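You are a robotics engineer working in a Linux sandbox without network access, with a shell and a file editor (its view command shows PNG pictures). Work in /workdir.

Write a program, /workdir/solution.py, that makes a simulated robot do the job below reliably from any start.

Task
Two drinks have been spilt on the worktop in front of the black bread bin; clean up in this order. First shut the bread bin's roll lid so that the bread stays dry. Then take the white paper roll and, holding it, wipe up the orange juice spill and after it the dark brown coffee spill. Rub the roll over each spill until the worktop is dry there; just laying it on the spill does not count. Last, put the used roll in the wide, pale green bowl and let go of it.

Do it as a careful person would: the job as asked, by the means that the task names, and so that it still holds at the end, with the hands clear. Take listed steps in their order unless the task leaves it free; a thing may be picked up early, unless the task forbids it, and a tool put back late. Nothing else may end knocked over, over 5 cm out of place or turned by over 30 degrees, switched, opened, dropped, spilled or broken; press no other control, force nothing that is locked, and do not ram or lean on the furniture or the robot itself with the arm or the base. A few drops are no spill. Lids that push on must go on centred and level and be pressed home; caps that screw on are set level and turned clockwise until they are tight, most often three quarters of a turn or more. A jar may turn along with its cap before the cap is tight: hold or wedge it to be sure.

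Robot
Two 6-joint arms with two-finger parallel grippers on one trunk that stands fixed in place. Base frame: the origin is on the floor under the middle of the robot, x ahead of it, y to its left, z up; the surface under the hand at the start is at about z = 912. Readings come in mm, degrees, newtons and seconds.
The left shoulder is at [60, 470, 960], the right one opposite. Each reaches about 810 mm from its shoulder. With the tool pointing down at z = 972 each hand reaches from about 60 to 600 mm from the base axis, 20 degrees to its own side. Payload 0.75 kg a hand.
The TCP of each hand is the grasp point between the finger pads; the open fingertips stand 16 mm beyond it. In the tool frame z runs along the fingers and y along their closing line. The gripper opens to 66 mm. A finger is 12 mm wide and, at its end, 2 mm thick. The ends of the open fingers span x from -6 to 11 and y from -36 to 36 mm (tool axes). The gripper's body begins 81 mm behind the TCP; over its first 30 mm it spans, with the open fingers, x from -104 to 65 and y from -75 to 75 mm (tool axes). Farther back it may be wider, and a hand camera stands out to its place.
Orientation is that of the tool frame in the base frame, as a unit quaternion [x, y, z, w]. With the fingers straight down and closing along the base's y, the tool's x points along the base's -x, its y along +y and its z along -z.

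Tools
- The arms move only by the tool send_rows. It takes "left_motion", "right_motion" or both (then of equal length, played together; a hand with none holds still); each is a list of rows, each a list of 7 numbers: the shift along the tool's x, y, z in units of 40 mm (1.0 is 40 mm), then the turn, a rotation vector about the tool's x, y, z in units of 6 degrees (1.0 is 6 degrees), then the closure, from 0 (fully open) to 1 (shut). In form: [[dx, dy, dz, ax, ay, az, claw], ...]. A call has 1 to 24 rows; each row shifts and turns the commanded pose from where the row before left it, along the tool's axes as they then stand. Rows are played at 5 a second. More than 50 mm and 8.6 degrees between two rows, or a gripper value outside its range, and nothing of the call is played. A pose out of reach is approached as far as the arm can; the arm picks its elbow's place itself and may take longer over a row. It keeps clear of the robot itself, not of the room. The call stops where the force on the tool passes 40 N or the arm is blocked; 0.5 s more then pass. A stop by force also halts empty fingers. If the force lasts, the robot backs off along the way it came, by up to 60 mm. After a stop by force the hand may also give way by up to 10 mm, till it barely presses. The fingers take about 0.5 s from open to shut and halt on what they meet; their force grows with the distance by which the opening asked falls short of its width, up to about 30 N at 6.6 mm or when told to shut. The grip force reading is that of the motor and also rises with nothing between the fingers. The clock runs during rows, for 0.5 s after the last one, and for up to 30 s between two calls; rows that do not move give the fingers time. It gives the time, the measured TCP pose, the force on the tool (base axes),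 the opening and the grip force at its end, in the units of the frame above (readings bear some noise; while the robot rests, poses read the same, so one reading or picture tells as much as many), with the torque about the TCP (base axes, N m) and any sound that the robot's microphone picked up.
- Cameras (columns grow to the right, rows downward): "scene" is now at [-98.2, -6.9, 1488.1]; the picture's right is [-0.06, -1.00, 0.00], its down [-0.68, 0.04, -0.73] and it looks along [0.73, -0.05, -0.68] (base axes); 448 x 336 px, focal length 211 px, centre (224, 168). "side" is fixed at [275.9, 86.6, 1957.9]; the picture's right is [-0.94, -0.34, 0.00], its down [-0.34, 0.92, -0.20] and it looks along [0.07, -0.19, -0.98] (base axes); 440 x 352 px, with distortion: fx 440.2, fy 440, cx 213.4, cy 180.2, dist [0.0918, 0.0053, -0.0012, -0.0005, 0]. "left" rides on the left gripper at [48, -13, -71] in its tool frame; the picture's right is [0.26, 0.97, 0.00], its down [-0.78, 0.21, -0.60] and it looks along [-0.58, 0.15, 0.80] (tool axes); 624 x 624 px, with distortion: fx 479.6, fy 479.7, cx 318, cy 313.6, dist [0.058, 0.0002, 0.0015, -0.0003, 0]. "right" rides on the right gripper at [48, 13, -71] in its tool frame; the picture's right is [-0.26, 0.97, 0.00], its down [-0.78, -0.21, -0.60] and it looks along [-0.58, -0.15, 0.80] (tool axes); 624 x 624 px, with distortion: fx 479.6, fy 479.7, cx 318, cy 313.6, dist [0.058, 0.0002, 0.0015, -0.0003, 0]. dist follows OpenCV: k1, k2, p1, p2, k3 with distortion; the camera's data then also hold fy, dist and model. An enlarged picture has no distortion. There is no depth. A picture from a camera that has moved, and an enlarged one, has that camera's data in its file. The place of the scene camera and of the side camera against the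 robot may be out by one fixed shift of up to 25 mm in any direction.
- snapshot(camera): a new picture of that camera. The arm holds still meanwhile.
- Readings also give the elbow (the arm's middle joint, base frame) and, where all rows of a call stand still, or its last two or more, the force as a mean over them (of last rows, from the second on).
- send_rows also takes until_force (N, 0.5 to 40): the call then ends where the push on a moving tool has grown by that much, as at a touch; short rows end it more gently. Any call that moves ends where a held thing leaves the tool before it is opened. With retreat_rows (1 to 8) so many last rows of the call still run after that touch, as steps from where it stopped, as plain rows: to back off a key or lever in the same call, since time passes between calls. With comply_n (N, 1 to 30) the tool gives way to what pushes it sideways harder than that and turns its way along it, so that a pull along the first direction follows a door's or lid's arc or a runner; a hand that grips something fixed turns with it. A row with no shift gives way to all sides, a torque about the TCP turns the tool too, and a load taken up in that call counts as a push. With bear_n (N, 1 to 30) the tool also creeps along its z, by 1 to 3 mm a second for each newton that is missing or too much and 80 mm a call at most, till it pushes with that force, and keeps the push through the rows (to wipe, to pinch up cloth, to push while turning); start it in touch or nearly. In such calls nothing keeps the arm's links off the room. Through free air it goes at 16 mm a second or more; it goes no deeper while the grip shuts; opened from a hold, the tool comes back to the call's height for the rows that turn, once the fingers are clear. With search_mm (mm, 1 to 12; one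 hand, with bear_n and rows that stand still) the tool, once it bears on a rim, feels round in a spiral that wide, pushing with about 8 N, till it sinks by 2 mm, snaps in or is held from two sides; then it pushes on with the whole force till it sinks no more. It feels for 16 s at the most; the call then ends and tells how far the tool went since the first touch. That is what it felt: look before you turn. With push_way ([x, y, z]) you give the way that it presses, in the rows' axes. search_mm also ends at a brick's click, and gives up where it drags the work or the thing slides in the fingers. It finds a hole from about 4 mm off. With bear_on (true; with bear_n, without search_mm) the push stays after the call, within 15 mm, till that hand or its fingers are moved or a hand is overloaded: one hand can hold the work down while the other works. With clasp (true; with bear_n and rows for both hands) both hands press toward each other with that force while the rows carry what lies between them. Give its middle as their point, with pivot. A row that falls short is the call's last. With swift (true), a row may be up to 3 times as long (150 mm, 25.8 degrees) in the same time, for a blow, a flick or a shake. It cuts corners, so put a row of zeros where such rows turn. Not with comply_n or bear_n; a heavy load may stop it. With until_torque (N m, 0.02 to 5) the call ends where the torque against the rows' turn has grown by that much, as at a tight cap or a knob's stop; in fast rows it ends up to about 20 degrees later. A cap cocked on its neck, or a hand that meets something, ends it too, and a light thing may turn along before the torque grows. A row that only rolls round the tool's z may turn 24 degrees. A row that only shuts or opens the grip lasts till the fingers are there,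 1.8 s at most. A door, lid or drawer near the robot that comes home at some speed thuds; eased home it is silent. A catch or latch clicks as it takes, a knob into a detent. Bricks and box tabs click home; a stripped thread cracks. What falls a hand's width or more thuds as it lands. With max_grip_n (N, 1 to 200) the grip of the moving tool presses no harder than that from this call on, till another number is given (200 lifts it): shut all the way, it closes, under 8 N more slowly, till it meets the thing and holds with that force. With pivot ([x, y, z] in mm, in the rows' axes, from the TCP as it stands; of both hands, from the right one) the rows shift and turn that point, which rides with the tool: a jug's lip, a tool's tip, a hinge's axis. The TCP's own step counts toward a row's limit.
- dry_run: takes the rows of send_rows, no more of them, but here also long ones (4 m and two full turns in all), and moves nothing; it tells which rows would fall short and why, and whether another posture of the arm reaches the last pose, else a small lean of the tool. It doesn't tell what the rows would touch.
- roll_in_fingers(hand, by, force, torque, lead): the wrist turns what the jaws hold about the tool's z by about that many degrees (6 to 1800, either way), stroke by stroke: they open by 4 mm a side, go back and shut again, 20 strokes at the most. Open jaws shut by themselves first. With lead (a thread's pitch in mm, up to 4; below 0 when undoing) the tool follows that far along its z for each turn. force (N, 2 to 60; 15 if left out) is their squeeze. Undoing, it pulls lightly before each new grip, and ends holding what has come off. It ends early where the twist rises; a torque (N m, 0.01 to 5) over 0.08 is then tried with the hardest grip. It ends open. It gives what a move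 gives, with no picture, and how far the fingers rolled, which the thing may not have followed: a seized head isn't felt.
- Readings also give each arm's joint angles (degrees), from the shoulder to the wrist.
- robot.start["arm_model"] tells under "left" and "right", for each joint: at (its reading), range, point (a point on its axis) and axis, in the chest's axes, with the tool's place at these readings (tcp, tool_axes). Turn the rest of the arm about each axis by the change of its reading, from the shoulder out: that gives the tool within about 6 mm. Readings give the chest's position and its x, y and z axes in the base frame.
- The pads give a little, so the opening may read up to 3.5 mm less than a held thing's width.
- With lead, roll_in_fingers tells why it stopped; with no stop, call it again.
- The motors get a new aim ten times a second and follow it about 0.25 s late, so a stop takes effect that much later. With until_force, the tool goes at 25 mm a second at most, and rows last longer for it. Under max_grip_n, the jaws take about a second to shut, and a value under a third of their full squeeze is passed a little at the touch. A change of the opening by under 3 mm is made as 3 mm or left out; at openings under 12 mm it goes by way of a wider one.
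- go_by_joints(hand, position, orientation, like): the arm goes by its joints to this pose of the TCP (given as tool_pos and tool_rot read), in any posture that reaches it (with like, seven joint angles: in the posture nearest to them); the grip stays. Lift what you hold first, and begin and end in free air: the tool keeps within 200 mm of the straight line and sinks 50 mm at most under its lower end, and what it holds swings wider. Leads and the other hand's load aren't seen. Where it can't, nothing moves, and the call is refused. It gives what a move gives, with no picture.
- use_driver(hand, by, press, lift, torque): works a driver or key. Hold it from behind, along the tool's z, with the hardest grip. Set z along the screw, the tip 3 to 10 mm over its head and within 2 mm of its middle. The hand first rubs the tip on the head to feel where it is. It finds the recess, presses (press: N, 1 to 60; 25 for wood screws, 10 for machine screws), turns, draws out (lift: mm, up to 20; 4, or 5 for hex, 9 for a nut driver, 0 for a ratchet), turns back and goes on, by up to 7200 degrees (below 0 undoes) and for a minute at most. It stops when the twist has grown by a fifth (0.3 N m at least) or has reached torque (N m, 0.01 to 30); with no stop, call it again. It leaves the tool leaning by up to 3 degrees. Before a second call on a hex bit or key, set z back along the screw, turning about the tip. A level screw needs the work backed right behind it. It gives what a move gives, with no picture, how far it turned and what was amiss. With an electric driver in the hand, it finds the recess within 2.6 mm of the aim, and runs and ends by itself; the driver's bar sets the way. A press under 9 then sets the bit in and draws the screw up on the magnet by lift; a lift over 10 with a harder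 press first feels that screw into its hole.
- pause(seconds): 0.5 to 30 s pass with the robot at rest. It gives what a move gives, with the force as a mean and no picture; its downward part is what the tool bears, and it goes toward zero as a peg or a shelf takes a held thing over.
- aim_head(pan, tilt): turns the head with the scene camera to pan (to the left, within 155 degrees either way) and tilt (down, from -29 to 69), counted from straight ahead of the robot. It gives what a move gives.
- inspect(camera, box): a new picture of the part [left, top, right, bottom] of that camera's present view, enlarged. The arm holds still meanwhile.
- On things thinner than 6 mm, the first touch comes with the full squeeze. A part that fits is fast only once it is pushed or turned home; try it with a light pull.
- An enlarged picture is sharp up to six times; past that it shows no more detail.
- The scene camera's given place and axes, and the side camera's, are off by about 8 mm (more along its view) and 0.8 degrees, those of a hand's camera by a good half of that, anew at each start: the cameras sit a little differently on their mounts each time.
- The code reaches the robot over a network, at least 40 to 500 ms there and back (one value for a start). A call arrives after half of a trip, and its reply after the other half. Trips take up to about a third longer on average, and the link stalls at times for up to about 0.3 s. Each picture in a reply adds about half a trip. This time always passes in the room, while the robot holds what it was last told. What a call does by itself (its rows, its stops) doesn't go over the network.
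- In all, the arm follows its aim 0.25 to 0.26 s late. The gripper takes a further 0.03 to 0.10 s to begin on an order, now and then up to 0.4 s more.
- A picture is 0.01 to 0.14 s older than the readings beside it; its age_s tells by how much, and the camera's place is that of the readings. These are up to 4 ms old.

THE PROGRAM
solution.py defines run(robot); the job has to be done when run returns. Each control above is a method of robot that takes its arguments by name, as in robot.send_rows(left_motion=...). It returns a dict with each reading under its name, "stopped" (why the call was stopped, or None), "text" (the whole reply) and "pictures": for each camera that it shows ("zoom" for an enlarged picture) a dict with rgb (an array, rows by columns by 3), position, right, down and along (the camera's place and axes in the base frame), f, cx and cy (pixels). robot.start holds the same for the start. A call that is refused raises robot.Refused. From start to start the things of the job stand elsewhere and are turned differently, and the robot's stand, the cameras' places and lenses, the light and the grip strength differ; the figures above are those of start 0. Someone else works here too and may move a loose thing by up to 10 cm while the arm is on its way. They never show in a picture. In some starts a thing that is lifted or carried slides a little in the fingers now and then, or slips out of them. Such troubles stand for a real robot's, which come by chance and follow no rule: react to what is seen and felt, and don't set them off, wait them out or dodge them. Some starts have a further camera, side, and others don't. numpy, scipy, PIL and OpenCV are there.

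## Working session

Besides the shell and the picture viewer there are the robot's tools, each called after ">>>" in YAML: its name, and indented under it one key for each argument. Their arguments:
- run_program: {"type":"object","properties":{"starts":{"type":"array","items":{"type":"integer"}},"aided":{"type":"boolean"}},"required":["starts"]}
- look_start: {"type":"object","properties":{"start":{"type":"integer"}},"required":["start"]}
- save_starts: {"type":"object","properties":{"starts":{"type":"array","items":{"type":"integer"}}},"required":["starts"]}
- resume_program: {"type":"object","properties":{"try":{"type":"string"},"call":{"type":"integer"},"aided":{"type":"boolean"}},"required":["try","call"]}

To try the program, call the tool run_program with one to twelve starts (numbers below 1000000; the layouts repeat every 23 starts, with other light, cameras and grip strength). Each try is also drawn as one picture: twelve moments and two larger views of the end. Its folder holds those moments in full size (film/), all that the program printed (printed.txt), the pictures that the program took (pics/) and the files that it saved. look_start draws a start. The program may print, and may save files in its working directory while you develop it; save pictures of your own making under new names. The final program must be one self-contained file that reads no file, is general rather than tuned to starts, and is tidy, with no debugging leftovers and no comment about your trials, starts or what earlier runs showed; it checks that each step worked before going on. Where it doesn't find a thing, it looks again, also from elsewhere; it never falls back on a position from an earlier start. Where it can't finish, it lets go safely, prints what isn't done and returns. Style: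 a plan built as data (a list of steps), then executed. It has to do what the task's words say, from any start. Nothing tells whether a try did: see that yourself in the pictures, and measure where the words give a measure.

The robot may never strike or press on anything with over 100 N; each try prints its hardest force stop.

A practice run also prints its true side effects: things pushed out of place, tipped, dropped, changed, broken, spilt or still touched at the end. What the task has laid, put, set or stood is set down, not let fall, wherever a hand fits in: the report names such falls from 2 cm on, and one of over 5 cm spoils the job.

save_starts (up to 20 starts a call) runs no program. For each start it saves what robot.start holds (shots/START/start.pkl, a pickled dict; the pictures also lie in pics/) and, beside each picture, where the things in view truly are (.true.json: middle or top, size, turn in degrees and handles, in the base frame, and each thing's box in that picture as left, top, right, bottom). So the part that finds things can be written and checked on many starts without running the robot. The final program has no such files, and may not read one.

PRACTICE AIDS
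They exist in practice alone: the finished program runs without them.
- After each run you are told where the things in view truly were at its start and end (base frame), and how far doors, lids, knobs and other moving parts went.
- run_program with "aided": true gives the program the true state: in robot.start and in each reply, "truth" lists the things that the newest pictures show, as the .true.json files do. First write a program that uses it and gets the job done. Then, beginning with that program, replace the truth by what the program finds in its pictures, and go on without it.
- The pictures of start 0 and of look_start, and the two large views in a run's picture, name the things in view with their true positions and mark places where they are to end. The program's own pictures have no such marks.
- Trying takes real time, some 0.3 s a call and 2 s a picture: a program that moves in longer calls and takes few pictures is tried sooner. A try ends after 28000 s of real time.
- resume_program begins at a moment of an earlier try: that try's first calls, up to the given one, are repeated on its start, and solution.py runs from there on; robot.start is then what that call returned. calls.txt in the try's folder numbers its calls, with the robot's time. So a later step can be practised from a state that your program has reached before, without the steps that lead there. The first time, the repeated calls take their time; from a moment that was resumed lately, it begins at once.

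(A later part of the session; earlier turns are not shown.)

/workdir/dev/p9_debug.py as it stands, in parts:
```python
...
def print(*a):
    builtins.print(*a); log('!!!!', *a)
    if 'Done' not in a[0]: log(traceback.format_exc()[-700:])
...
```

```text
truly, at the end (base frame, mm): bread bin roll middle [670.0, -225.0, 1037.0], turned to -0.0 degrees (shut 0.0, open 68.0); toilet roll middle [428.0, 3.0, 964.0], turned 87.0 degrees; pasta bowl4 top [340.0, -220.0, 919.0], turned 0.0 degrees; checked tea towel middle [368.0, 340.0, 982.0], its own corners [[377.0, 214.0, 931.0], [393.0, 426.0, 920.0], [349.0, 465.0, 969.0], [361.0, 234.0, 941.0]], 25% lying open; food tub middle [485.0, 413.0, 978.0], turned 0.0 degrees; food tub middle [485.0, 415.0, 961.0], turned 0.0 degrees; pasta bowl middle [340.0, -220.0, 935.0], turned 0.0 degrees; glass middle [538.0, 253.0, 978.0], turned 0.0 degrees; dish rack middle [577.0, 345.0, 976.0], turned 0.0 degrees; dish brush middle [677.0, 595.0, 1030.0], turned 1.0 degrees; mixing bowl middle [650.0, 417.0, 983.0], turned 0.0 degrees; oven function knob middle [268.0, -600.0, 788.0], turned to 0.0 degrees (shut 0.0, open 270.0); large frying pan middle [592.0, -580.0, 954.0], turned 154.0 degrees; bottle brush middle [720.0, 553.0, 1032.0], turned 0.0 degrees
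truly, parts that move: bread bin roll turns from 0 (shut) to 68 (open) degrees: 48 at the start, -0 to 48 on the way, -0 at the end; washing machine program dial turns from 0 (shut) to 315 (open) degrees: -0 at the start, -0 to -0 on the way, -0 at the end; washing machine power button slides from 0 (shut) to 2 (open) mm: -0 at the start, -0 to -0 on the way, -0 at the end; oven function knob turns from 0 (shut) to 270 (open) degrees: 0 at the start, 0 to 0 on the way, 0 at the end; washing machine start button slides from 0 (shut) to 2 (open) mm: -0 at the start, -0 to -0 on the way, -0 at the end; oven temperature knob turns from 0 (shut) to 260 (open) degrees: 0 at the start, 0 to 0 on the way, 0 at the end; left wall socket switch turns from -7 (shut) to 7 (open) degrees: 7 at the start, 7 to 7 on the way, 7 at the end; right wall socket switch turns from -7 (shut) to 7 (open) degrees: 7 at the start, 7 to 7 on the way, 7 at the end
take the paper roll: the roll's core is not where it was
take the paper roll: the roll's core is not where it was
take the paper roll: the roll's core is not where it was
take the paper roll: the roll's core is not where it was
take the paper roll: the roll's core is not where it was
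Not done: take the paper roll; wipe up the juice; wipe up the coffee; put the roll in the bowl; make sure that the bin is still shut

start 169: the program ran to its end; ended at 392 s after 159 calls; force stops 0; side effects: none; picture: runs/046_start169/film.png
truly, at the start (base frame, mm): bread bin roll middle [822.0, -175.0, 1076.0], turned to 48.0 degrees (shut 0.0, open 68.0); toilet roll middle [362.0, 62.0, 962.0], turned 86.0 degrees; pasta bowl4 top [390.0, -170.0, 919.0], turned 0.0 degrees; checked tea towel middle [418.0, 390.0, 982.0], its own corners [[427.0, 264.0, 931.0], [443.0, 476.0, 920.0], [399.0, 515.0, 969.0], [411.0, 284.0, 941.0]], 25% lying open; pasta bowl middle [390.0, -170.0, 935.0], turned 0.0 degrees; food tub middle [535.0, 463.0, 978.0], turned 0.0 degrees; food tub middle [535.0, 465.0, 961.0], turned 0.0 degrees; glass middle [588.0, 303.0, 978.0], turned 0.0 degrees; dish rack middle [627.0, 395.0, 976.0], turned 0.0 degrees; washing machine power button middle [299.0, -289.0, 776.0], slid to -0.0 (shut 0.0, open 2.0); washing machine program dial middle [291.0, -66.0, 776.0], turned to -0.0 degrees (shut 0.0, open 315.0); washing machine start button middle [299.0, -344.0, 776.0], slid to -0.0 (shut 0.0, open 2.0); mixing bowl middle [700.0, 467.0, 983.0], turned 0.0 degrees
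truly, at the end (base frame, mm): bread bin roll middle [729.0, -172.0, 1037.0], turned to -0.0 degrees (shut 0.0, open 68.0); toilet roll middle [368.0, -151.0, 971.0], turned 49.0 degrees; pasta bowl4 top [376.0, -153.0, 919.0], turned 3.0 degrees; checked tea towel middle [418.0, 390.0, 982.0], its own corners [[427.0, 264.0, 931.0], [443.0, 476.0, 920.0], [399.0, 515.0, 969.0], [411.0, 284.0, 941.0]], 25% lying open; food tub middle [535.0, 463.0, 978.0], turned 0.0 degrees; food tub middle [535.0, 465.0, 961.0], turned 0.0 degrees; glass middle [588.0, 303.0, 978.0], turned 0.0 degrees; oven function knob middle [318.0, -550.0, 788.0], turned to 0.0 degrees (shut 0.0, open 270.0); pasta bowl middle [376.0, -153.0, 935.0], turned 3.0 degrees; dish rack middle [627.0, 395.0, 976.0], turned 0.0 degrees; mixing bowl middle [700.0, 467.0, 983.0], turned 0.0 degrees
truly, parts that move: bread bin roll turns from 0 (shut) to 68 (open) degrees: 48 at the start, -0 to 48 on the way, -0 at the end; washing machine power button slides from 0 (shut) to 2 (open) mm: -0 at the start, -0 to -0 on the way, -0 at the end; washing machine program dial turns from 0 (shut) to 315 (open) degrees: -0 at the start, -0 to -0 on the way, -0 at the end; washing machine start button slides from 0 (shut) to 2 (open) mm: -0 at the start, -0 to -0 on the way, -0 at the end; oven function knob turns from 0 (shut) to 270 (open) degrees: 0 at the start, 0 to 0 on the way, 0 at the end; oven temperature knob turns from 0 (shut) to 260 (open) degrees: 0 at the start, 0 to 0 on the way, 0 at the end; left wall socket switch turns from -7 (shut) to 7 (open) degrees: 7 at the start, 7 to 7 on the way, 7 at the end; right wall socket switch turns from -7 (shut) to 7 (open) degrees: 7 at the start, 7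 to 7 on the way, 7 at the end
Done.
```

```bash
cd /workdir && cp solution.py solution_046.py && python3 - <<'E'
import glob
from PIL import Image, ImageDraw
fs=[f for f in sorted(glob.glob('runs/046_start168/pics/*.png')) if f.endswith(('right.png','zoom.png')) and int(f.split('/')[-1][:3])>29]
print([f.split('/')[-1] for f in fs])
W=400
im=Image.new('RGB',(W*4,W*3))
for i,f in enumerate(fs[:12]):
    a=Image.open(f).convert('RGB'); a.thumbnail((W,W)); ImageDraw.Draw(a).text((3,3),f.split('/')[-1],fill='yellow'); im.paste(a,((i%4)*W,(i//4)*W))
im.save('dev/m2.png')
E
```

```text
['032_zoom.png', '034_zoom.png', '062_zoom.png', '074_zoom.png', '093_zoom.png', '112_zoom.png']
```

View /workdir/dev/m2.png

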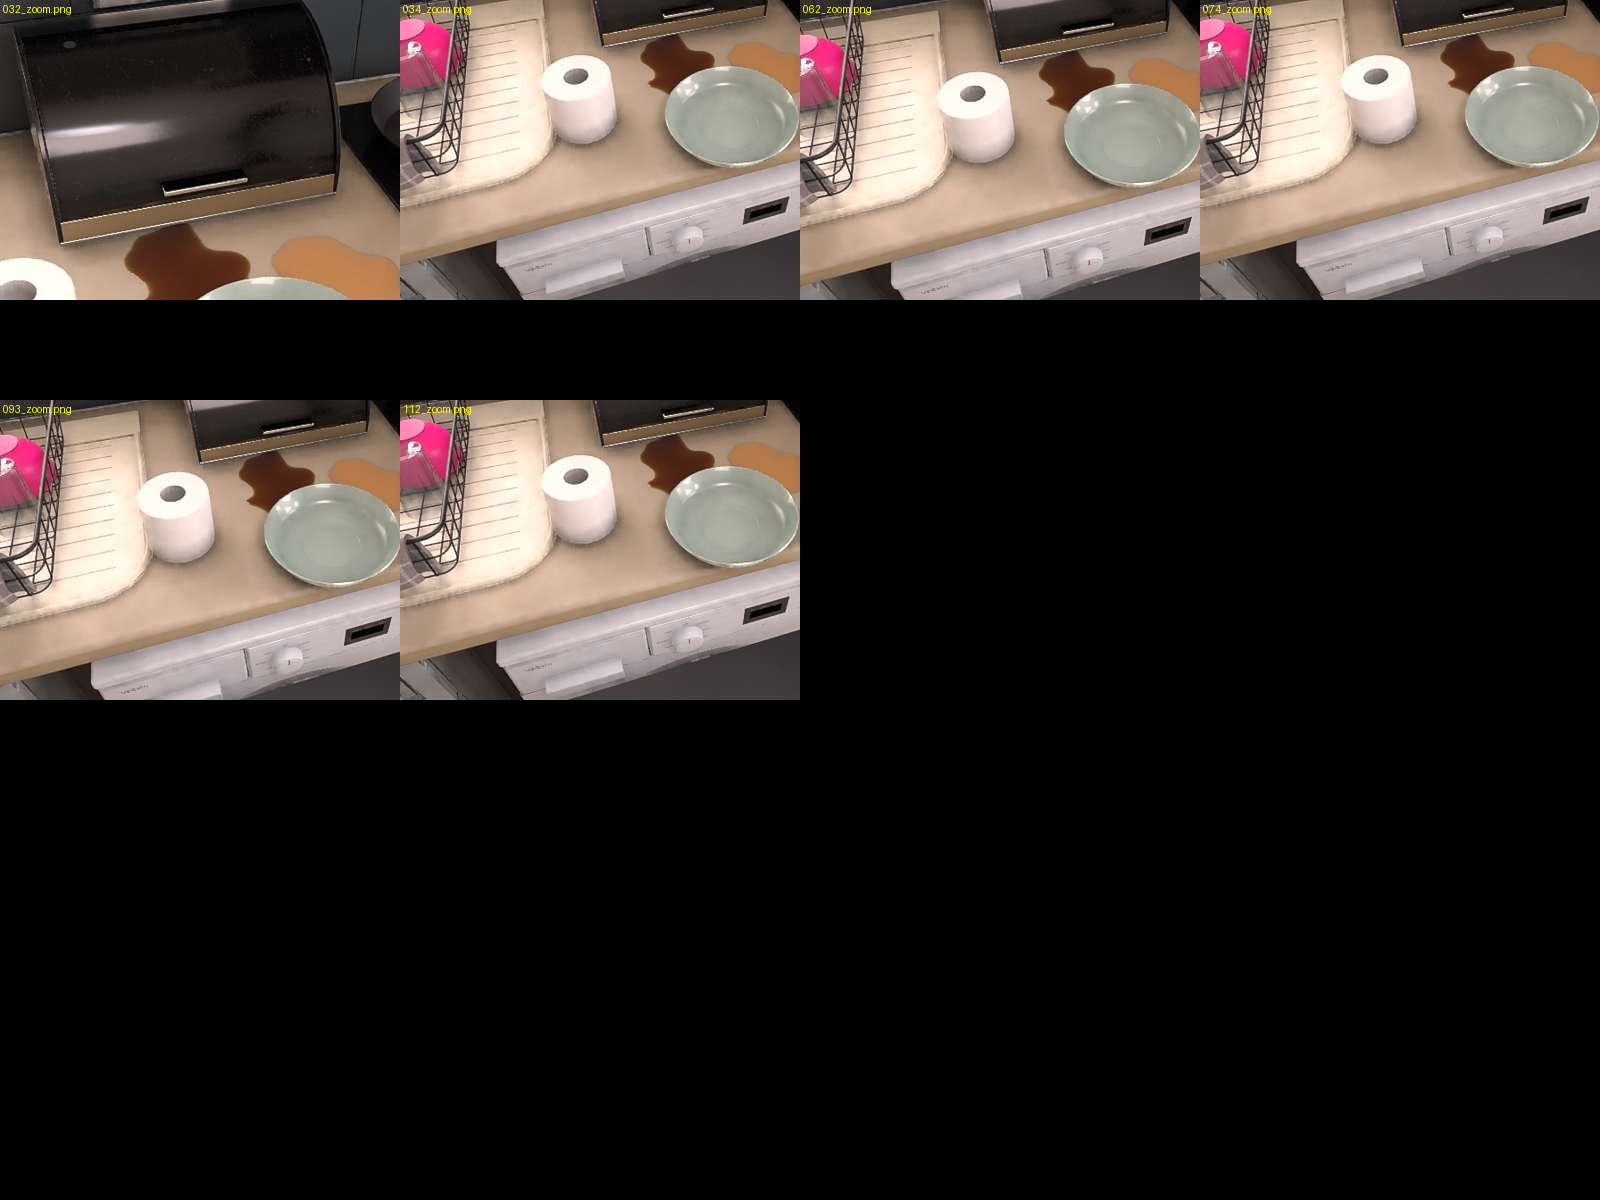

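```bash
cd /workdir; ls runs | tail -15; ls runs/046_start168 runs/046_start168/pics; cat runs/046_start168/printed.txt; cat runs/046_start168/calls.txt | head -90
```

```text
045_start710
045_start730
045_start733
046_start158
046_start159
046_start160
046_start161
046_start162
046_start163
046_start164
046_start165
046_start166
046_start167
046_start168
046_start169
runs/046_start168:
calls.txt
film
film.png
pics
printed.txt
solution.py

runs/046_start168/pics:
000_left.json
000_left.png
000_right.json
000_right.png
000_scene.json
000_scene.png
000_side.json
000_side.png
005_scene.json
005_scene.png
007_scene.json
007_scene.png
008_zoom.json
008_zoom.png
009_scene.json
009_scene.png
010_zoom.json
010_zoom.png
012_right.json
012_right.png
016_zoom.json
016_zoom.png
018_right.json
018_right.png
032_zoom.json
032_zoom.png
033_scene.json
033_scene.png
034_zoom.json
034_zoom.png
036_left.json
036_left.png
040_left.json
040_left.png
043_left.json
043_left.png
047_left.json
047_left.png
050_left.json
050_left.png
053_left.json
053_left.png
061_scene.json
061_scene.png
062_zoom.json
062_zoom.png
064_left.json
064_left.png
073_scene.json
073_scene.png
074_zoom.json
074_zoom.png
076_left.json
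076_left.png
079_left.json
079_left.png
081_left.json
081_left.png
083_left.json
083_left.png
092_scene.json
092_scene.png
093_zoom.json
093_zoom.png
095_left.json
095_left.png
098_left.json
098_left.png
100_left.json
100_left.png
102_left.json
102_left.png
111_scene.json
111_scene.png
112_zoom.json
112_zoom.png
114_left.json
114_left.png
take the paper roll: the roll's core is not where it was
take the paper roll: the roll's core is not where it was
take the paper roll: the roll's core is not where it was
take the paper roll: the roll's core is not where it was
take the paper roll: the roll's core is not where it was
Not done: take the paper roll; wipe up the juice; wipe up the coffee; put the roll in the bowl; make sure that the bin is still shut
1 3.0 s send_rows
2 3.9 s go_by_joints
3 5.2 s aim_head
4 5.5 s snapshot
5 6.8 s aim_head
6 7.0 s snapshot
7 7.4 s inspect
8 7.9 s snapshot
9 8.2 s inspect
10 11.7 s send_rows
11 11.9 s snapshot
12 16.0 s send_rows
13 16.9 s go_by_joints
14 17.1 s inspect
15 20.8 s send_rows
16 21.0 s snapshot
17 24.3 s send_rows
18 25.4 s send_rows
19 26.5 s send_rows
20 28.6 s send_rows
21 32.3 s send_rows
22 35.9 s send_rows
23 37.8 s send_rows
24 41.5 s send_rows
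25 42.4 s go_by_joints
26 42.6 s inspect
27 43.1 s snapshot
28 43.4 s inspect
29 46.5 s send_rows
30 46.6 s snapshot
31 49.4 s send_rows
32 50.5 s send_rows
33 50.7 s snapshot
34 52.7 s send_rows
35 54.0 s send_rows
36 54.3 s snapshot
37 56.8 s send_rows
38 58.3 s send_rows
39 58.5 s snapshot
40 60.1 s send_rows
41 61.0 s send_rows
42 61.1 s snapshot
43 63.4 s send_rows
44 63.6 s snapshot
45 65.1 s send_rows
46 66.0 s go_by_joints
47 67.5 s send_rows
48 69.8 s send_rows
49 72.5 s send_rows
50 73.4 s go_by_joints
51 73.6 s snapshot
52 73.9 s inspect
53 77.2 s send_rows
54 77.4 s snapshot
55 78.9 s send_rows
56 79.9 s go_by_joints
57 81.4 s send_rows
58 83.7 s send_rows
59 86.4 s send_rows
60 87.3 s go_by_joints
61 87.6 s snapshot
62 87.9 s inspect
63 91.0 s send_rows
64 91.2 s snapshot
65 93.5 s send_rows
66 93.7 s snapshot
67 95.5 s send_rows
68 95.7 s snapshot
69 97.9 s send_rows
70 98.1 s snapshot
71 99.5 s send_rows
72 100.5 s go_by_joints
73 102.0 s send_rows
74 104.3 s send_rows
75 106.8 s send_rows
76 107.8 s go_by_joints
77 107.9 s snapshot
78 108.3 s inspect
79 111.5 s send_rows
80 111.8 s snapshot
81 114.2 s send_rows
82 114.4 s snapshot
83 116.0 s send_rows
84 116.2 s snapshot
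85 118.5 s send_rows
86 118.7 s snapshot
87 120.1 s send_rows
88 121.0 s go_by_joints
89 122.5 s send_rows
90 124.8 s send_rows
```

```bash
cd /workdir; cat dev/p4_job.py
```

```text
# ---------------------------------------------------------------- what the head camera knows

class Scene:
    """The map of the worktop. Its places differ from the arms' by a small offset."""

    def __init__(self, robot):
        self.robot = robot
        self.shift = np.zeros(3)

    def wide(self):
        self.whole = View(self.robot.snapshot(camera="scene")["pictures"]["scene"], self.shift)
        return self.whole

    def zoom(self, point, half_width):
        """An enlarged picture of the surroundings of a point."""
        size = self.whole.size
        half = min(half_width * self.whole.focal[0] / length(point - self.whole.eye) / size[0], 0.5) * size
        middle = np.clip(self.whole.project(point), half, size - half)
        box = np.round(np.concatenate([middle - half, middle + half])).astype(int).tolist()
        return View(self.robot.inspect(camera="scene", box=box)["pictures"]["zoom"], self.shift)

    def survey(self, pan, tilt):
        """Turns the head to the bowl and maps the bowl, the bin, the spills and the hob."""
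        self.shift = np.zeros(3)
        self.robot.aim_head(pan=pan, tilt=tilt)
        sight = at_height(spot_bowl(self.wide()) + [110, 30], WORKTOP) - self.whole.eye
        self.robot.aim_head(pan=float(bearing(sight)), tilt=float(-np.degrees(np.arcsin(unit(sight)[2]))))
        guess = spot_bowl(self.wide())
        rim = fit_bowl(self.zoom(at_height(guess, WORKTOP + RIM_HEIGHT), 170), guess, height_span=40)
        self.shift = (WORKTOP + RIM_HEIGHT - rim[2]) * UP
        self.bowl = self.first_bowl = rim[:2]
        self.wide()
        view = self.zoom(at_height(self.bowl + [120, 0], WORKTOP), 330)
        worktop = worktop_colour(view, self.bowl)
        self.front, self.inward = fit_bin_front(view, worktop, self.bowl)
        self.first_front = self.front
        self.spills = find_spills(view, worktop, self.open_top())
        self.wet = {name: cells.copy() for name, cells in self.spills.items()}
        self.dry_at_first = self.wet_and_dry(view)[1]
        self.behind_bowl = view.behind(self.bowl, BOWL_RADIUS + 4, [RIM_HEIGHT])
        dark = (light(view.level(WORKTOP) - worktop) < -0.9) & (distance_to(self.spills["coffee"]) > 15)
        self.hob_distance = distance_to(sum(patches(dark & self.open_top(15), 3000), np.zeros_like(dark)))

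    def recess(self):
        """How far the bin has given way."""
        return (self.front - self.first_front) @ self.inward

    def along_bin(self):
        return np.array([-self.inward[1], self.inward[0]])

    def open_top(self, margin=0.0):
        """The cells that the bin neither covers nor hides."""
        off = CELLS - self.front
        return (off @ self.inward < -PLINTH - margin) | (abs(off @ self.along_bin()) > BIN_WIDTH / 2 + 60)

    def lid_point(self, angle, radius):
        """A point in the lid's middle plane, as seen from its axle."""
        level, rise = radius * np.moveaxis(heading(angle), -1, 0)
        return np.multiply.outer(-level, at_height(self.inward, 0)) + np.multiply.outer(rise, UP)

    def axle(self):
        return at_height(self.front + AXLE_DEPTH * self.inward, WORKTOP + AXLE_HEIGHT)

    def handle_angle(self):
        """Looks at the bin and gives the angle at which its handle stands over the axle."""
        view = self.zoom(self.axle() + self.lid_point(35, HANDLE_RADIUS) - 40 * UP, 230)
        self.find_bin_again(view)
        angle, aside = self.fit_handle(view)
        self.front = self.front + aside * self.along_bin()
        return angle

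    def fit_handle(self, view):
        """The handle's angle over the axle in a picture, and how far left of the map's it is."""
        middle, along = self.axle() + self.lid_point(35, HANDLE_RADIUS), at_height(self.along_bin(), 0)
        sight = unit(fit_bar(view, middle, along, 100, side=7, step=0.5).sum(0))
        angles = np.arange(0, 85, 0.2)
        arc = self.axle() + self.lid_point(angles, HANDLE_RADIUS) - view.eye
        best = abs(arc @ np.cross(sight, along)).argmin()
        return angles[best], (sight * (arc[best] @ sight) - arc[best]) @ along

    def lid_has_risen(self, view):
        try:
            return self.fit_handle(view)[0] > HANDLE_SHUT + HANDLE_PLAY / 2
        except Trouble:
            return False

    def find_bin_again(self, view):
        try:
            point, self.inward = fit_bin_front(view, worktop_colour(view, self.bowl), self.bowl)
        except Trouble:
            return
        self.front = self.front + (point - self.front) @ self.inward * self.inward

    def find_bowl_again(self, view):
        try:
            self.bowl = fit_bowl(view, self.bowl)[:2]
        except Trouble:
            self.bowl = fit_bowl(view, spot_bowl(self.wide()))[:2]

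    def look_at_bowl(self):
        self.find_bowl_again(self.zoom(at_height(self.bowl, WORKTOP + RIM_HEIGHT), 230))

    def base_at(self, place):
        """The height at which the roll stands there."""
        return WORKTOP + FLOOR_HEIGHT * (length(place - self.bowl) < BOWL_RADIUS / 2)

    def find_roll(self):
        view = self.wide()
        guess = spot_roll(view, worktop_colour(view, self.bowl))
        view = self.zoom(at_height((guess + self.bowl) / 2, WORKTOP + 40), 300)
        self.find_bowl_again(view)
        return fit_roll(view, worktop_colour(view, self.bowl), guess, self.base_at(guess))[0]

    def wet_and_dry(self, view):
        """The cells that a picture shows to be wet, and those that it shows to be dry."""
        colours = view.level(WORKTOP) - worktop_colour(view, self.bowl)
        seen = self.open_top() & ~view.behind(self.bowl, BOWL_RADIUS + 4, [RIM_HEIGHT])
        seen &= length(CELLS - self.bowl) > 0.7 * BOWL_RADIUS
        bare = (abs(warmth(colours)) < 0.12) & (light(colours) > -0.7) & (light(colours) < 0.3)
        return seen & (warmth(colours) > 0.22), seen & bare

    def note_wet(self, view, name, hidden):
        """Brings the map of a spill up to date with a picture."""
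        wet, dry = self.wet_and_dry(view)
        others = np.any([cells for other, cells in self.spills.items() if other != name], axis=0)
        near = distance_to(self.spills[name]) < np.minimum(distance_to(others), 12)
        parts = patches(wet & (self.open_top(8) | self.open_top(2) & near), 12)
        wet = sum((part for part in parts if area(part & near) > area(part & others)), np.zeros_like(wet))
        wet &= distance_to(others) > 8
        self.wet[name] = self.wet[name] & (hidden | ~dry) | (wet & ~hidden)
        self.spills[name] |= self.wet[name] & self.open_top(8)

    def map_under_rim(self, view, name):
        """Adds what a hand camera sees of a spill. Gives the way in which its view fits the map."""
        if area(self.wet[name]) < 0.8 * area(self.spills[name]):
            raise Trouble("the spill has lost its outline")
        if view.dazzled:
            raise Trouble("the hand camera is dazzled")
        alignment = align_with_map(view, worktop_colour(view, self.bowl), self.wet[name], self.dry_at_first,
                                   self.bowl)
        self.note_wet(view.moved(*alignment), name, hidden=self.dry_at_first | self.wet[name])
        return alignment

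    def assume_wet(self, name):
        """Takes a spill to go on behind the bowl, up to its rim but not up to another spill."""
        others = np.any([cells for other, cells in self.wet.items() if other != name], axis=0)
        self.wet[name] |= (self.behind_bowl & (distance_to(self.spills[name]) < 55) & (distance_to(others) > 45)
                           & (length(CELLS - self.first_bowl) > BOWL_RADIUS))

    def bin_distance(self, places):
        """How far places are from the bin's plinth or the handle of its shut lid."""
        depth, aside = (places - self.front) @ self.inward, abs((places - self.front) @ self.along_bin())
        return np.minimum(*(np.hypot(np.maximum(-depth - out, 0), np.maximum(aside - width / 2, 0))
                            for out, width in ((PLINTH, BIN_WIDTH), (HANDLE_JUT, HANDLE_LENGTH))))

    def room(self, shun=None):
        """For each cell, how much room the roll has there, also from a spill to be shunned."""
        distances = [length(CELLS - self.bowl) - BOWL_RADIUS - RIM_GAP, self.bin_distance(CELLS),
                     self.hob_distance - 4]
        if shun:
            distances.append(distance_to(self.spills[shun]) - 9)
        return np.min(distances, axis=0) - ROLL_RADIUS

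    def off_handle(self, places):
        """These places for the roll, drawn back so far that it can pass the lid's handle."""
        excess = (places - self.front) @ self.inward + ROLL_RADIUS + HANDLE_JUT + HANDLE_GAP
        return places - np.multiply.outer(np.maximum(excess, 0), self.inward)

    def way_round_bowl(self, start, goal, free):
        """A path for the roll that passes behind the bowl and keeps to the free cells."""
        ends = np.array([start, goal]) - self.bowl
        count = int(length(goal - start) / 6) + 3
        turns, radii = np.linspace(*bearing(ends), count), np.linspace(*length(ends), count)
        path = self.off_handle(self.bowl + radii[:, None] * heading(turns))
        return np.vstack([nearest_in(free, path)[:-1], goal])


def rubbing_loop(patch, free):
    """A closed path for the roll's middle on which its end sweeps the whole patch."""
    cells = CELLS[patch]
    middle = (cells.min(0) + cells.max(0)) / 2
    ways = heading(np.arange(0, 361, 10))
    rim = cells[((cells - middle) @ ways.T).argmax(0)] + 10 * ways
    rim = along_path(rim, max(int(path_length(rim) / 8), 16))
    radius = np.maximum(length(rim - middle) - (ROLL_RADIUS - 12), 22)
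    loop = nearest_in(free, middle + radius[:, None] * unit(rim - middle))
    loop = np.where((length(loop - rim) > ROLL_RADIUS - 6)[:, None], nearest_in(free, rim), loop)
    return nearest_in(free, along_path(loop, int(path_length(loop) / 6) + 2))


# ---------------------------------------------------------------- the job

class Job:
    def __init__(self, robot):
        self.scene = Scene(robot)
        self.left, self.right = Arm(robot, "left"), Arm(robot, "right")
        self.offset = np.zeros(2)       # from a place on the map to the same place for the arm
        self.lid_offset = None          # the same for the lid's handle
        self.tilt = HOLD_TILTS[-1]      # of the fingers that hold the roll
        self.stand_z = None             # the hand's height when the roll that it holds stands
        self.offsets = []               # as measured since the roll was last taken
        self.rounds = {"juice": 0, "coffee": 0}
        self.pushes = BIN_PUSHES
        self.tolerated = 0.0            # the wet area that is not worth brushing the bin for
        self.undone = []

    # Looking.

    def look_round(self, attempt):
        self.right.park()
        self.scene.survey(*((-10, 42), (-35, 48), (15, 36))[attempt % 3])

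    def look_under_rim(self, arm, name):
        """Aims a hand camera from the side at the part of a spill that the bowl hides."""
        scene = self.scene
        target = scene.bowl + self.offset + 110 * unit(CELLS[scene.spills[name]].mean(0) - scene.bowl)
        for turn in -arm.side * np.arange(90, 45, -5):
            place, axes = at_height(target - 235 * heading(turn), WORKTOP + 205), tool_axes(turn, 24)
            if arm.overreach(place, axes) < -15:
                break
        arm.move([place], axes)
        arm.watching = True
        if not arm.alignment:
            try:
                arm.alignment = scene.map_under_rim(arm.view(), name)
            except Trouble:
                scene.assume_wet(name)

    def map_juice(self, attempt):
        self.look_under_rim(self.right, "juice")
        self.right.park()

    # The lid.

    def sight_handle(self, guess, aside):
        """Where the right hand's camera sees the handle. Its length tells how far off it is."""
        arm, along = self.right, at_height(self.scene.along_bin(), 0)
        axes = tool_axes(arm.bearing_to(guess) - 3, 62)
        vantage = guess + aside * along + 10 * UP - 115 * axes[:, 2]
        arm.move([at_height((arm.aim + vantage) / 2, max(vantage[2], arm.aim[2])), vantage], axes)
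        view = arm.view()
        sights = fit_bar(view, guess + 8 * UP, along, 30, side=5, step=0.9)
        ranges = np.linalg.lstsq(sights.T * [-1, 1], HANDLE_LENGTH * along, rcond=None)[0]
        handle = view.eye + ranges @ sights / 2
        if length(handle - guess) > 60:
            raise Trouble("the cameras disagree about the handle")
        return handle

    def shut_lid(self, attempt):
        """Hooks the shut fingertips over the handle and draws it down its arc.

        The handle's height is taken from the map: the wrist's true slant would falsify it.
        """
        scene, arm = self.scene, self.right
        angle = scene.handle_angle()
        if angle < HANDLE_SHUT + HANDLE_PLAY / 2:
            return
        on_map = scene.axle() + scene.lid_point(angle, HANDLE_RADIUS)
        guess = on_map + at_height(self.offset, 0)
        if attempt or self.lid_offset is None:
            self.lid_offset = (self.sight_handle(guess, 32 - 10 * attempt) - on_map)[:2]
        turn = arm.bearing_to(guess) - 3
        axle = scene.axle() + at_height(self.lid_offset - 20 * scene.along_bin(), 9)
        angles = np.linspace(angle + 7, HANDLE_SHUT - attempt, 12)
        tips = axle + scene.lid_point(angles, LID_RADIUS + np.interp(angles, [15, 50], [4, 1]) - 2 * attempt)
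        for tilt in range(58, 76, 2):
            axes = tool_axes(turn, tilt)
            if arm.overreach(tips[0] - FINGERTIP * axes[:, 2], axes) < -7:
                break
        first = tips[0] - FINGERTIP * axes[:, 2]
        hover = first + scene.lid_point(52, 32.0)
        arm.closure = 1.0
        arm.move([hover + 15 * unit(UP - axes[:, 2]), hover], axes, step=12)
        arm.settle(hover)
        lag = arm.aim - arm.tcp
        try:
            arm.move([first + lag], step=5)
        except Trouble:
            lag = arm.tcp - first       # the fingertips have met the lid early
        last_axes = tool_axes(turn, 52)
        arm.move(tips + lag - FINGERTIP * np.linspace(axes[:, 2], last_axes[:, 2], len(tips)), last_axes, step=5)
        arm.move_by(45 * unit(0.7 * UP - at_height(scene.inward, 0)), step=8)
        arm.park()
        if scene.handle_angle() > HANDLE_SHUT + HANDLE_PLAY:
            raise Trouble("the lid is still open")
        self.offset = self.lid_offset

    # Handling the roll.

    def hand_over(self, arm, places, z, turn):
        """Where the TCP is when it holds the roll at these places on the map."""
        return at_height(places + self.offset + HOLD_ASIDE * heading(turn + 90 * arm.side), z)

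    def turn_of(self, arm):
        return bearing(arm.aim_axes[:, 2])

    def roll_place(self, arm):
        return (arm.tcp - self.hand_over(arm, np.zeros(2), 0, self.turn_of(arm)))[:2]

    def in_reach(self, arm, places, turn, tilt, spare, lift=0.0):
< truncated lines 303-351 >
...l - arm.tcp, step=4)
        if length(goal - arm.tcp) > 8:
            raise Trouble("the finger does not go into the core")
        self.pinch(arm)
        self.stand_z, self.offsets = arm.tcp[2] - (self.scene.base_at(place) - WORKTOP), []
        self.look_at_held_roll(arm)

    def pinch(self, arm):
        """Shuts the fingers on the wall, a little higher or lower until their gap is snug."""
        arm.grip(1.0)
        for _ in range(3):
            if abs(arm.gap - SNUG_GAP) < 1:
                break
            rise = np.clip((arm.gap - SNUG_GAP) / 0.45, -3, 7) if arm.has_roll() else -7
            z = arm.tcp[2] + rise
            arm.grip(0.1)
            (arm.rise_to if rise > 0 else arm.sink_to)(z, within=1.5)
            arm.grip(1.0)
        if not arm.has_roll():
            raise Trouble("the fingers missed the roll's wall")
        arm.holding = True

    def look_at_held_roll(self, arm, view=None):
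        """Sets the offset anew from where the held roll stands. Lets go of it if it leans."""
        scene, place = self.scene, self.roll_place(arm)
        view = view or scene.zoom(at_height((place + scene.bowl) / 2, WORKTOP + 40), 280)
        scene.find_bowl_again(view)
        try:
            seen, lean = fit_roll(view, worktop_colour(view, scene.bowl), place, scene.base_at(place),
                                  hinge=-arm.aim_axes[:, 1])
        except Trouble:
            return
        if abs(lean) > 10:
            self.let_go(arm)
            raise Trouble("the roll had turned in the fingers")
        self.offsets.append(self.offset + place - seen)
        self.offset = np.median(self.offsets[-3:], axis=0)

    def carry(self, arm, goal, turn):
        """Lifts the roll, takes it behind the bowl to the goal and stands it there."""
        scene, start = self.scene, self.roll_place(arm)
        from_bowl = length(start - scene.bowl) < BOWL_RADIUS
        z = self.stand_z + (RIM_HEIGHT + RIM_CLEARANCE if from_bowl else CARRY_HEIGHT)
        arm.rise_to(z - 15)
        arm.move([arm.aim + 15 * UP], tool_axes(self.turn_of(arm), self.tilt + CARRY_LEAN), step=6)
        arm.rise_to(z)
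        close_by = (scene.room() > 12) & (length(CELLS - scene.bowl) < BOWL_RADIUS + ROLL_RADIUS + 30)
        path = [goal] if from_bowl or length(goal - start) < 100 else scene.way_round_bowl(start, goal, close_by)
        turns = np.linspace(self.turn_of(arm), turn, len(path) + 1)[1:]
        for part in np.array_split(np.arange(len(path)), 1 + len(path) // 20):
            points = self.hand_over(arm, np.array(path)[part], arm.aim[2], turns[part])
            arm.move(points, tool_axes(turns[part[-1]], self.tilt + CARRY_LEAN), step=14)
            arm.rise_to(z, within=8)
        self.set_down(arm, self.stand_z)

    def set_down(self, arm, z):
        arm.move_by((z + 4 - arm.tcp[2]) * UP, axes=tool_axes(self.turn_of(arm), self.tilt), step=6)
        arm.move_by(0, rest=10, press=True)

    def slide(self, path, step=8.0):
        """Rubs the roll along a path on the map, pressing it down."""
        arm = self.right
        arm.move(self.hand_over(arm, np.array(path), arm.aim[2], self.turn_of(arm)), step=step, press=True)

    def slide_to(self, goal, free):
        self.slide(self.scene.way_round_bowl(self.roll_place(self.right), goal, free))

    def let_go(self, arm):
        """Takes the push off the standing roll, opens the fingers and leaves."""
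        arm.rise_to(arm.tcp[2] + 1.5, within=0)
        arm.back_out()
        arm.park()

    def fetch(self, place):
        """The nearer hand stands a far-off roll where the right hand reaches it with ease."""
        scene = self.scene
        near = self.in_reach(self.right, CELLS, self.right.bearing_to(place), HOLD_TILTS[-1], 30)
        beside = (CELLS - scene.bowl) @ scene.along_bin() > BOWL_RADIUS
        goal = nearest_in(near & beside & (scene.room("coffee") > 16), place)
        arm = min(self.left, self.right, key=lambda arm: length(place + self.offset - arm.shoulder[:2]))
        tilt = self.tilt_for(arm, [place, goal])
        while tilt < FETCH_TILT and not self.in_reach(arm, place, arm.bearing_to(place), tilt, 14):
            tilt += 2
        self.grasp(arm, place, tilt)
        self.carry(arm, goal, self.turn_of(arm))
        self.let_go(arm)

    def take_roll(self, attempt):
        """Takes the roll in the right hand, unless it has it."""
        scene, arm = self.scene, self.right
        if arm.holding:
            return
        if self.left.watching:
            self.left.park()
        place = scene.find_roll()
        if not self.in_reach(arm, place, arm.bearing_to(place), HOLD_TILTS[-1], 20 if attempt % 2 else 6):
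            self.fetch(place)
            place = scene.find_roll()
        farthest = rubbing_loop(scene.spills["coffee"], scene.room() > 0)
        self.grasp(arm, place, self.tilt_for(arm, [place, *farthest]))

    # Wiping.

    def free_cells(self, name, shun):
        """Where the roll may stand while it wipes this spill."""
        scene = self.scene
        middle = CELLS[scene.spills[name]].mean(0)
        free = (scene.room(shun) > 0) & ((CELLS - scene.bowl) @ scene.inward > 0)
        free &= self.in_reach(self.right, CELLS, self.right.bearing_to(middle), self.tilt, 0)
        labels, _ = ndimage.label(free)
        return labels == labels[cell_of(nearest_in(free, middle))]

    def check_spill(self, name):
        """Looks at the spill, the bowl, the bin and the roll. Gives the cells the roll hides."""
        scene, arm = self.scene, self.right
        view = scene.zoom(at_height(scene.bowl + [120, -30], WORKTOP), 270)
        scene.find_bin_again(view)
        if scene.lid_has_risen(view):
            self.tolerated = SMEAR
        self.look_at_held_roll(arm, view)
        place, self.stand_z = self.roll_place(arm), arm.tcp[2]
        views = [view]                  # the head's picture has the last word
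        if self.left.watching and self.left.alignment:
            views.insert(0, self.left.view().moved(*self.left.alignment))
        for view in views:
            hidden = view.behind(place, ROLL_RADIUS + 12, np.linspace(0, ROLL_HEIGHT, 8))
            scene.note_wet(view, name, hidden)
        return hidden

    def ease_bowl(self, name, shun):
        """Eases the bowl aside with the roll, a little, where its rim overhangs what is wet."""
        scene = self.scene
        cells = CELLS[scene.wet[name]]
        under_rim = BOWL_RADIUS + RIM_GAP - length(cells - scene.bowl)
        way = unit(scene.bowl - cells[under_rim.argmax()])
        nudges = np.arange(1, under_rim.max() + 4)
        nudges = nudges[length(scene.bowl + nudges[:, None] * way - scene.first_bowl) < MOST_NUDGE]
        if not len(nudges):
            return
        goal, free = scene.bowl + nudges[-1] * way, self.free_cells(name, shun)
        start = nearest_in(free, scene.bowl - (BOWL_RADIUS + ROLL_RADIUS + 25) * way)
        self.slide_to(start, free)
        aim = goal - (BOWL_RADIUS + ROLL_RADIUS - NUDGE_SLACK) * way
        for _ in range(4):
            self.slide([aim], step=3)
            scene.look_at_bowl()
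            short = (goal - scene.bowl) @ way
            if short < 1.5:
                break
            aim = aim + min(short + 1, 6) * way
        self.slide([start])
        self.check_spill(name)

    def rub(self, name, shun, wet, laps):
        """Rubs round and round over every patch of these cells."""
        free = self.free_cells(name, shun)
        for cluster in patches(distance_to(wet) < 20, 0):
            loop = rubbing_loop(cluster & wet, free)
            self.slide_to(loop[0], free)
            rounds = int(np.clip(100 * laps / max(path_length(loop), 1), laps, 3 * laps))
            self.slide(np.tile(loop, (rounds, 1)))
            passed = np.zeros_like(free)
            passed[cell_of(loop)] = True
            self.scene.wet[name] &= ~(cluster & wet) | (distance_to(passed) > ROLL_RADIUS + 2)

    def rub_along_bin(self, name, shun, wet):
        """Rubs to and fro over these cells, brushing the bin but never its handle's ends.

        Each call goes a little farther in, so that the bin gives way. Once it resists, none follows.
        """
        scene, end = self.scene, HANDLE_LENGTH / 2
        push = self.pushes[0] - max(scene.recess(), 0)
        later, self.pushes, self.tolerated = self.pushes[1:], (), max(self.tolerated, DROP)
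        asides = (CELLS[wet] - scene.front) @ scene.along_bin()
        for first, last, jut in ((10 - end, end - 10, HANDLE_JUT), (end + 40, BIN_WIDTH / 2, PLINTH),
                                 (-BIN_WIDTH / 2, -end - 40, PLINTH)):
            near = asides[(asides > first - 18) & (asides < last + 18)]
            if len(near):
                right = np.clip(near.min() - 15, first, last - 35)
                left = np.clip(near.max() + 15, right + 35, last)
                marks = np.array([[right, -10]] + [[right, push - 3], [left, push - 3], [left, push], [right, push]] * 6
                                 + [[right, -14]]) - [0, ROLL_RADIUS + jut]
                path = scene.front + marks @ [scene.along_bin(), scene.inward]
                self.slide_to(path[0], self.free_cells(name, shun))
                self.slide(path, step=5)
        self.pushes = later

    def stand_aside(self, name, shun, place):
        """Slides the roll out of the cameras' way. A last short stroke back sets it upright."""
        free = self.free_cells(name, shun)
        goal = nearest_in(free & (self.scene.room(shun) > 4), self.scene.off_handle(place))
        path = self.scene.way_round_bowl(self.roll_place(self.right), goal, free)
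        self.slide([*path, *path[:-5:-1]])

    def wipe(self, attempt, name, shun=None, watch=False):
        """Rubs a spill, looks, and rubs what is left, until the worktop is dry there."""
        scene, arm = self.scene, self.right
        self.take_roll(attempt)
        middle = CELLS[scene.spills[name]].mean(0)
        turn, free = arm.bearing_to(middle), self.free_cells(name, shun)
        if arm.tcp[2] > self.stand_z + 12 or distance_to(free)[cell_of(self.roll_place(arm))] > 25:
            self.carry(arm, nearest_in(free & (scene.room(shun) > 12), middle), turn)
        place = nearest_in(free, self.roll_place(arm))
        arm.move([self.hand_over(arm, place, arm.aim[2], turn)], tool_axes(turn, self.tilt), step=4, press=True)
        self.check_spill(name)
        if watch and not self.left.watching:
            self.look_under_rim(self.left, name)
        if not self.rounds[name]:       # what the standing roll has soaked up is rubbed as well
            scene.wet[name] |= scene.spills[name]
        while area(scene.wet[name]) >= SPECK and self.rounds[name] < RUB_ROUNDS:
            count = self.rounds[name]
            if count:
                self.ease_bowl(name, shun)
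            at_bin = scene.wet[name] & (scene.bin_distance(CELLS) < 8) & (count > 0)
            in_open = scene.wet[name] & ~at_bin
            go_on_at_bin = area(at_bin) > self.tolerated and self.pushes and scene.recess() < MOST_RECESS
            if not (in_open.any() or go_on_at_bin):
                break
            self.rub(name, shun if count < 3 else None, in_open, 4 if count else 6)
            self.rounds[name] += 1
            if go_on_at_bin:
                self.rub_along_bin(name, shun, at_bin)
            for aside in (-200, 130):
                self.stand_aside(name, shun, middle + [0, aside])
                if not (self.check_spill(name) & scene.spills[name]).any():
                    break
        if area(scene.wet[name]) > DROPS:
            self.undone.append(f"wipe up the last {area(scene.wet[name]):.0f} mm2 of the {name}")

    # Putting the roll away.

    def put_in_bowl(self, attempt):
        """Lifts the roll over the rim, stands it on the bowl's floor and lets go."""
        scene, arm = self.scene, self.right
        if self.left.watching:
            self.left.park()
        self.take_roll(attempt)
        inside = length(self.roll_place(arm) - scene.bowl) < BOWL_RADIUS / 3
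        z = self.stand_z + (FLOOR_HEIGHT if inside else RIM_HEIGHT) + RIM_CLEARANCE
        arm.rise_to(z)
        for _ in range(8):
            scene.look_at_bowl()
            way = scene.bowl - self.roll_place(arm)
            if length(way) < 7:
                break
            arm.move_by(at_height(unit(way) * min(length(way), 60), 0), step=8)
            arm.rise_to(z, within=4)
        else:
            raise Trouble("the roll does not come over the bowl")
        self.set_down(arm, self.stand_z + FLOOR_HEIGHT)
        scene.look_at_bowl()
        if length(scene.bowl - self.roll_place(arm)) > BOWL_RADIUS / 3:
            raise Trouble("the roll has come down beside the bowl's floor")
        self.let_go(arm)
        if length(scene.find_roll() - scene.bowl) > BOWL_RADIUS / 2:
            raise Trouble("the roll is not in the bowl")

    # When something goes wrong.

    def recover(self):
        """Brings each hand to where any step can begin anew."""
        if self.left.holding:
            self.set_down(self.left, self.stand_z)
            self.let_go(self.left)
        for arm in (self.right, self.left):
            if not (arm.holding or arm.watching):
                if arm.tcp[2] < WORKTOP + 200:
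                    arm.back_out()
                arm.park()

    def give_up(self):
        if self.right.holding:
            self.set_down(self.right, self.stand_z + self.scene.base_at(self.roll_place(self.right)) - WORKTOP)
            self.let_go(self.right)
        self.left.watching = False
        self.recover()


# What is to be done, the method that does and checks it, its arguments, and how often to try.
PLAN = [
    ("find the bowl, the bin and the spills", Job.look_round, {}, 3),
    ("see how far the juice runs under the bowl", Job.map_juice, {}, 2),
    ("shut the bread bin", Job.shut_lid, {}, 4),
    ("take the paper roll", Job.take_roll, {}, 5),
    ("wipe up the juice", Job.wipe, {"name": "juice", "shun": "coffee"}, 12),
    ("wipe up the coffee", Job.wipe, {"name": "coffee", "watch": True}, 12),
    ("put the roll in the bowl", Job.put_in_bowl, {}, 6),
    ("make sure that the bin is still shut", Job.shut_lid, {}, 4),
]


def run(robot):
    job = Job(robot)
    for index, (what, method, arguments, tries) in enumerate(PLAN):
        for attempt in range(tries):
            try:
                if attempt:
                    job.recover()
                method(job, attempt, **arguments)
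                break
            except (Trouble, robot.Refused) as trouble:
                print(f"{what}: {trouble}")
        else:
            try:
                job.give_up()
            except (Trouble, robot.Refused) as trouble:
                print(f"letting go: {trouble}")
            job.undone += [step[0] for step in PLAN[index:]]
            break
    print("Not done: " + "; ".join(job.undone) if job.undone else "Done.")
```

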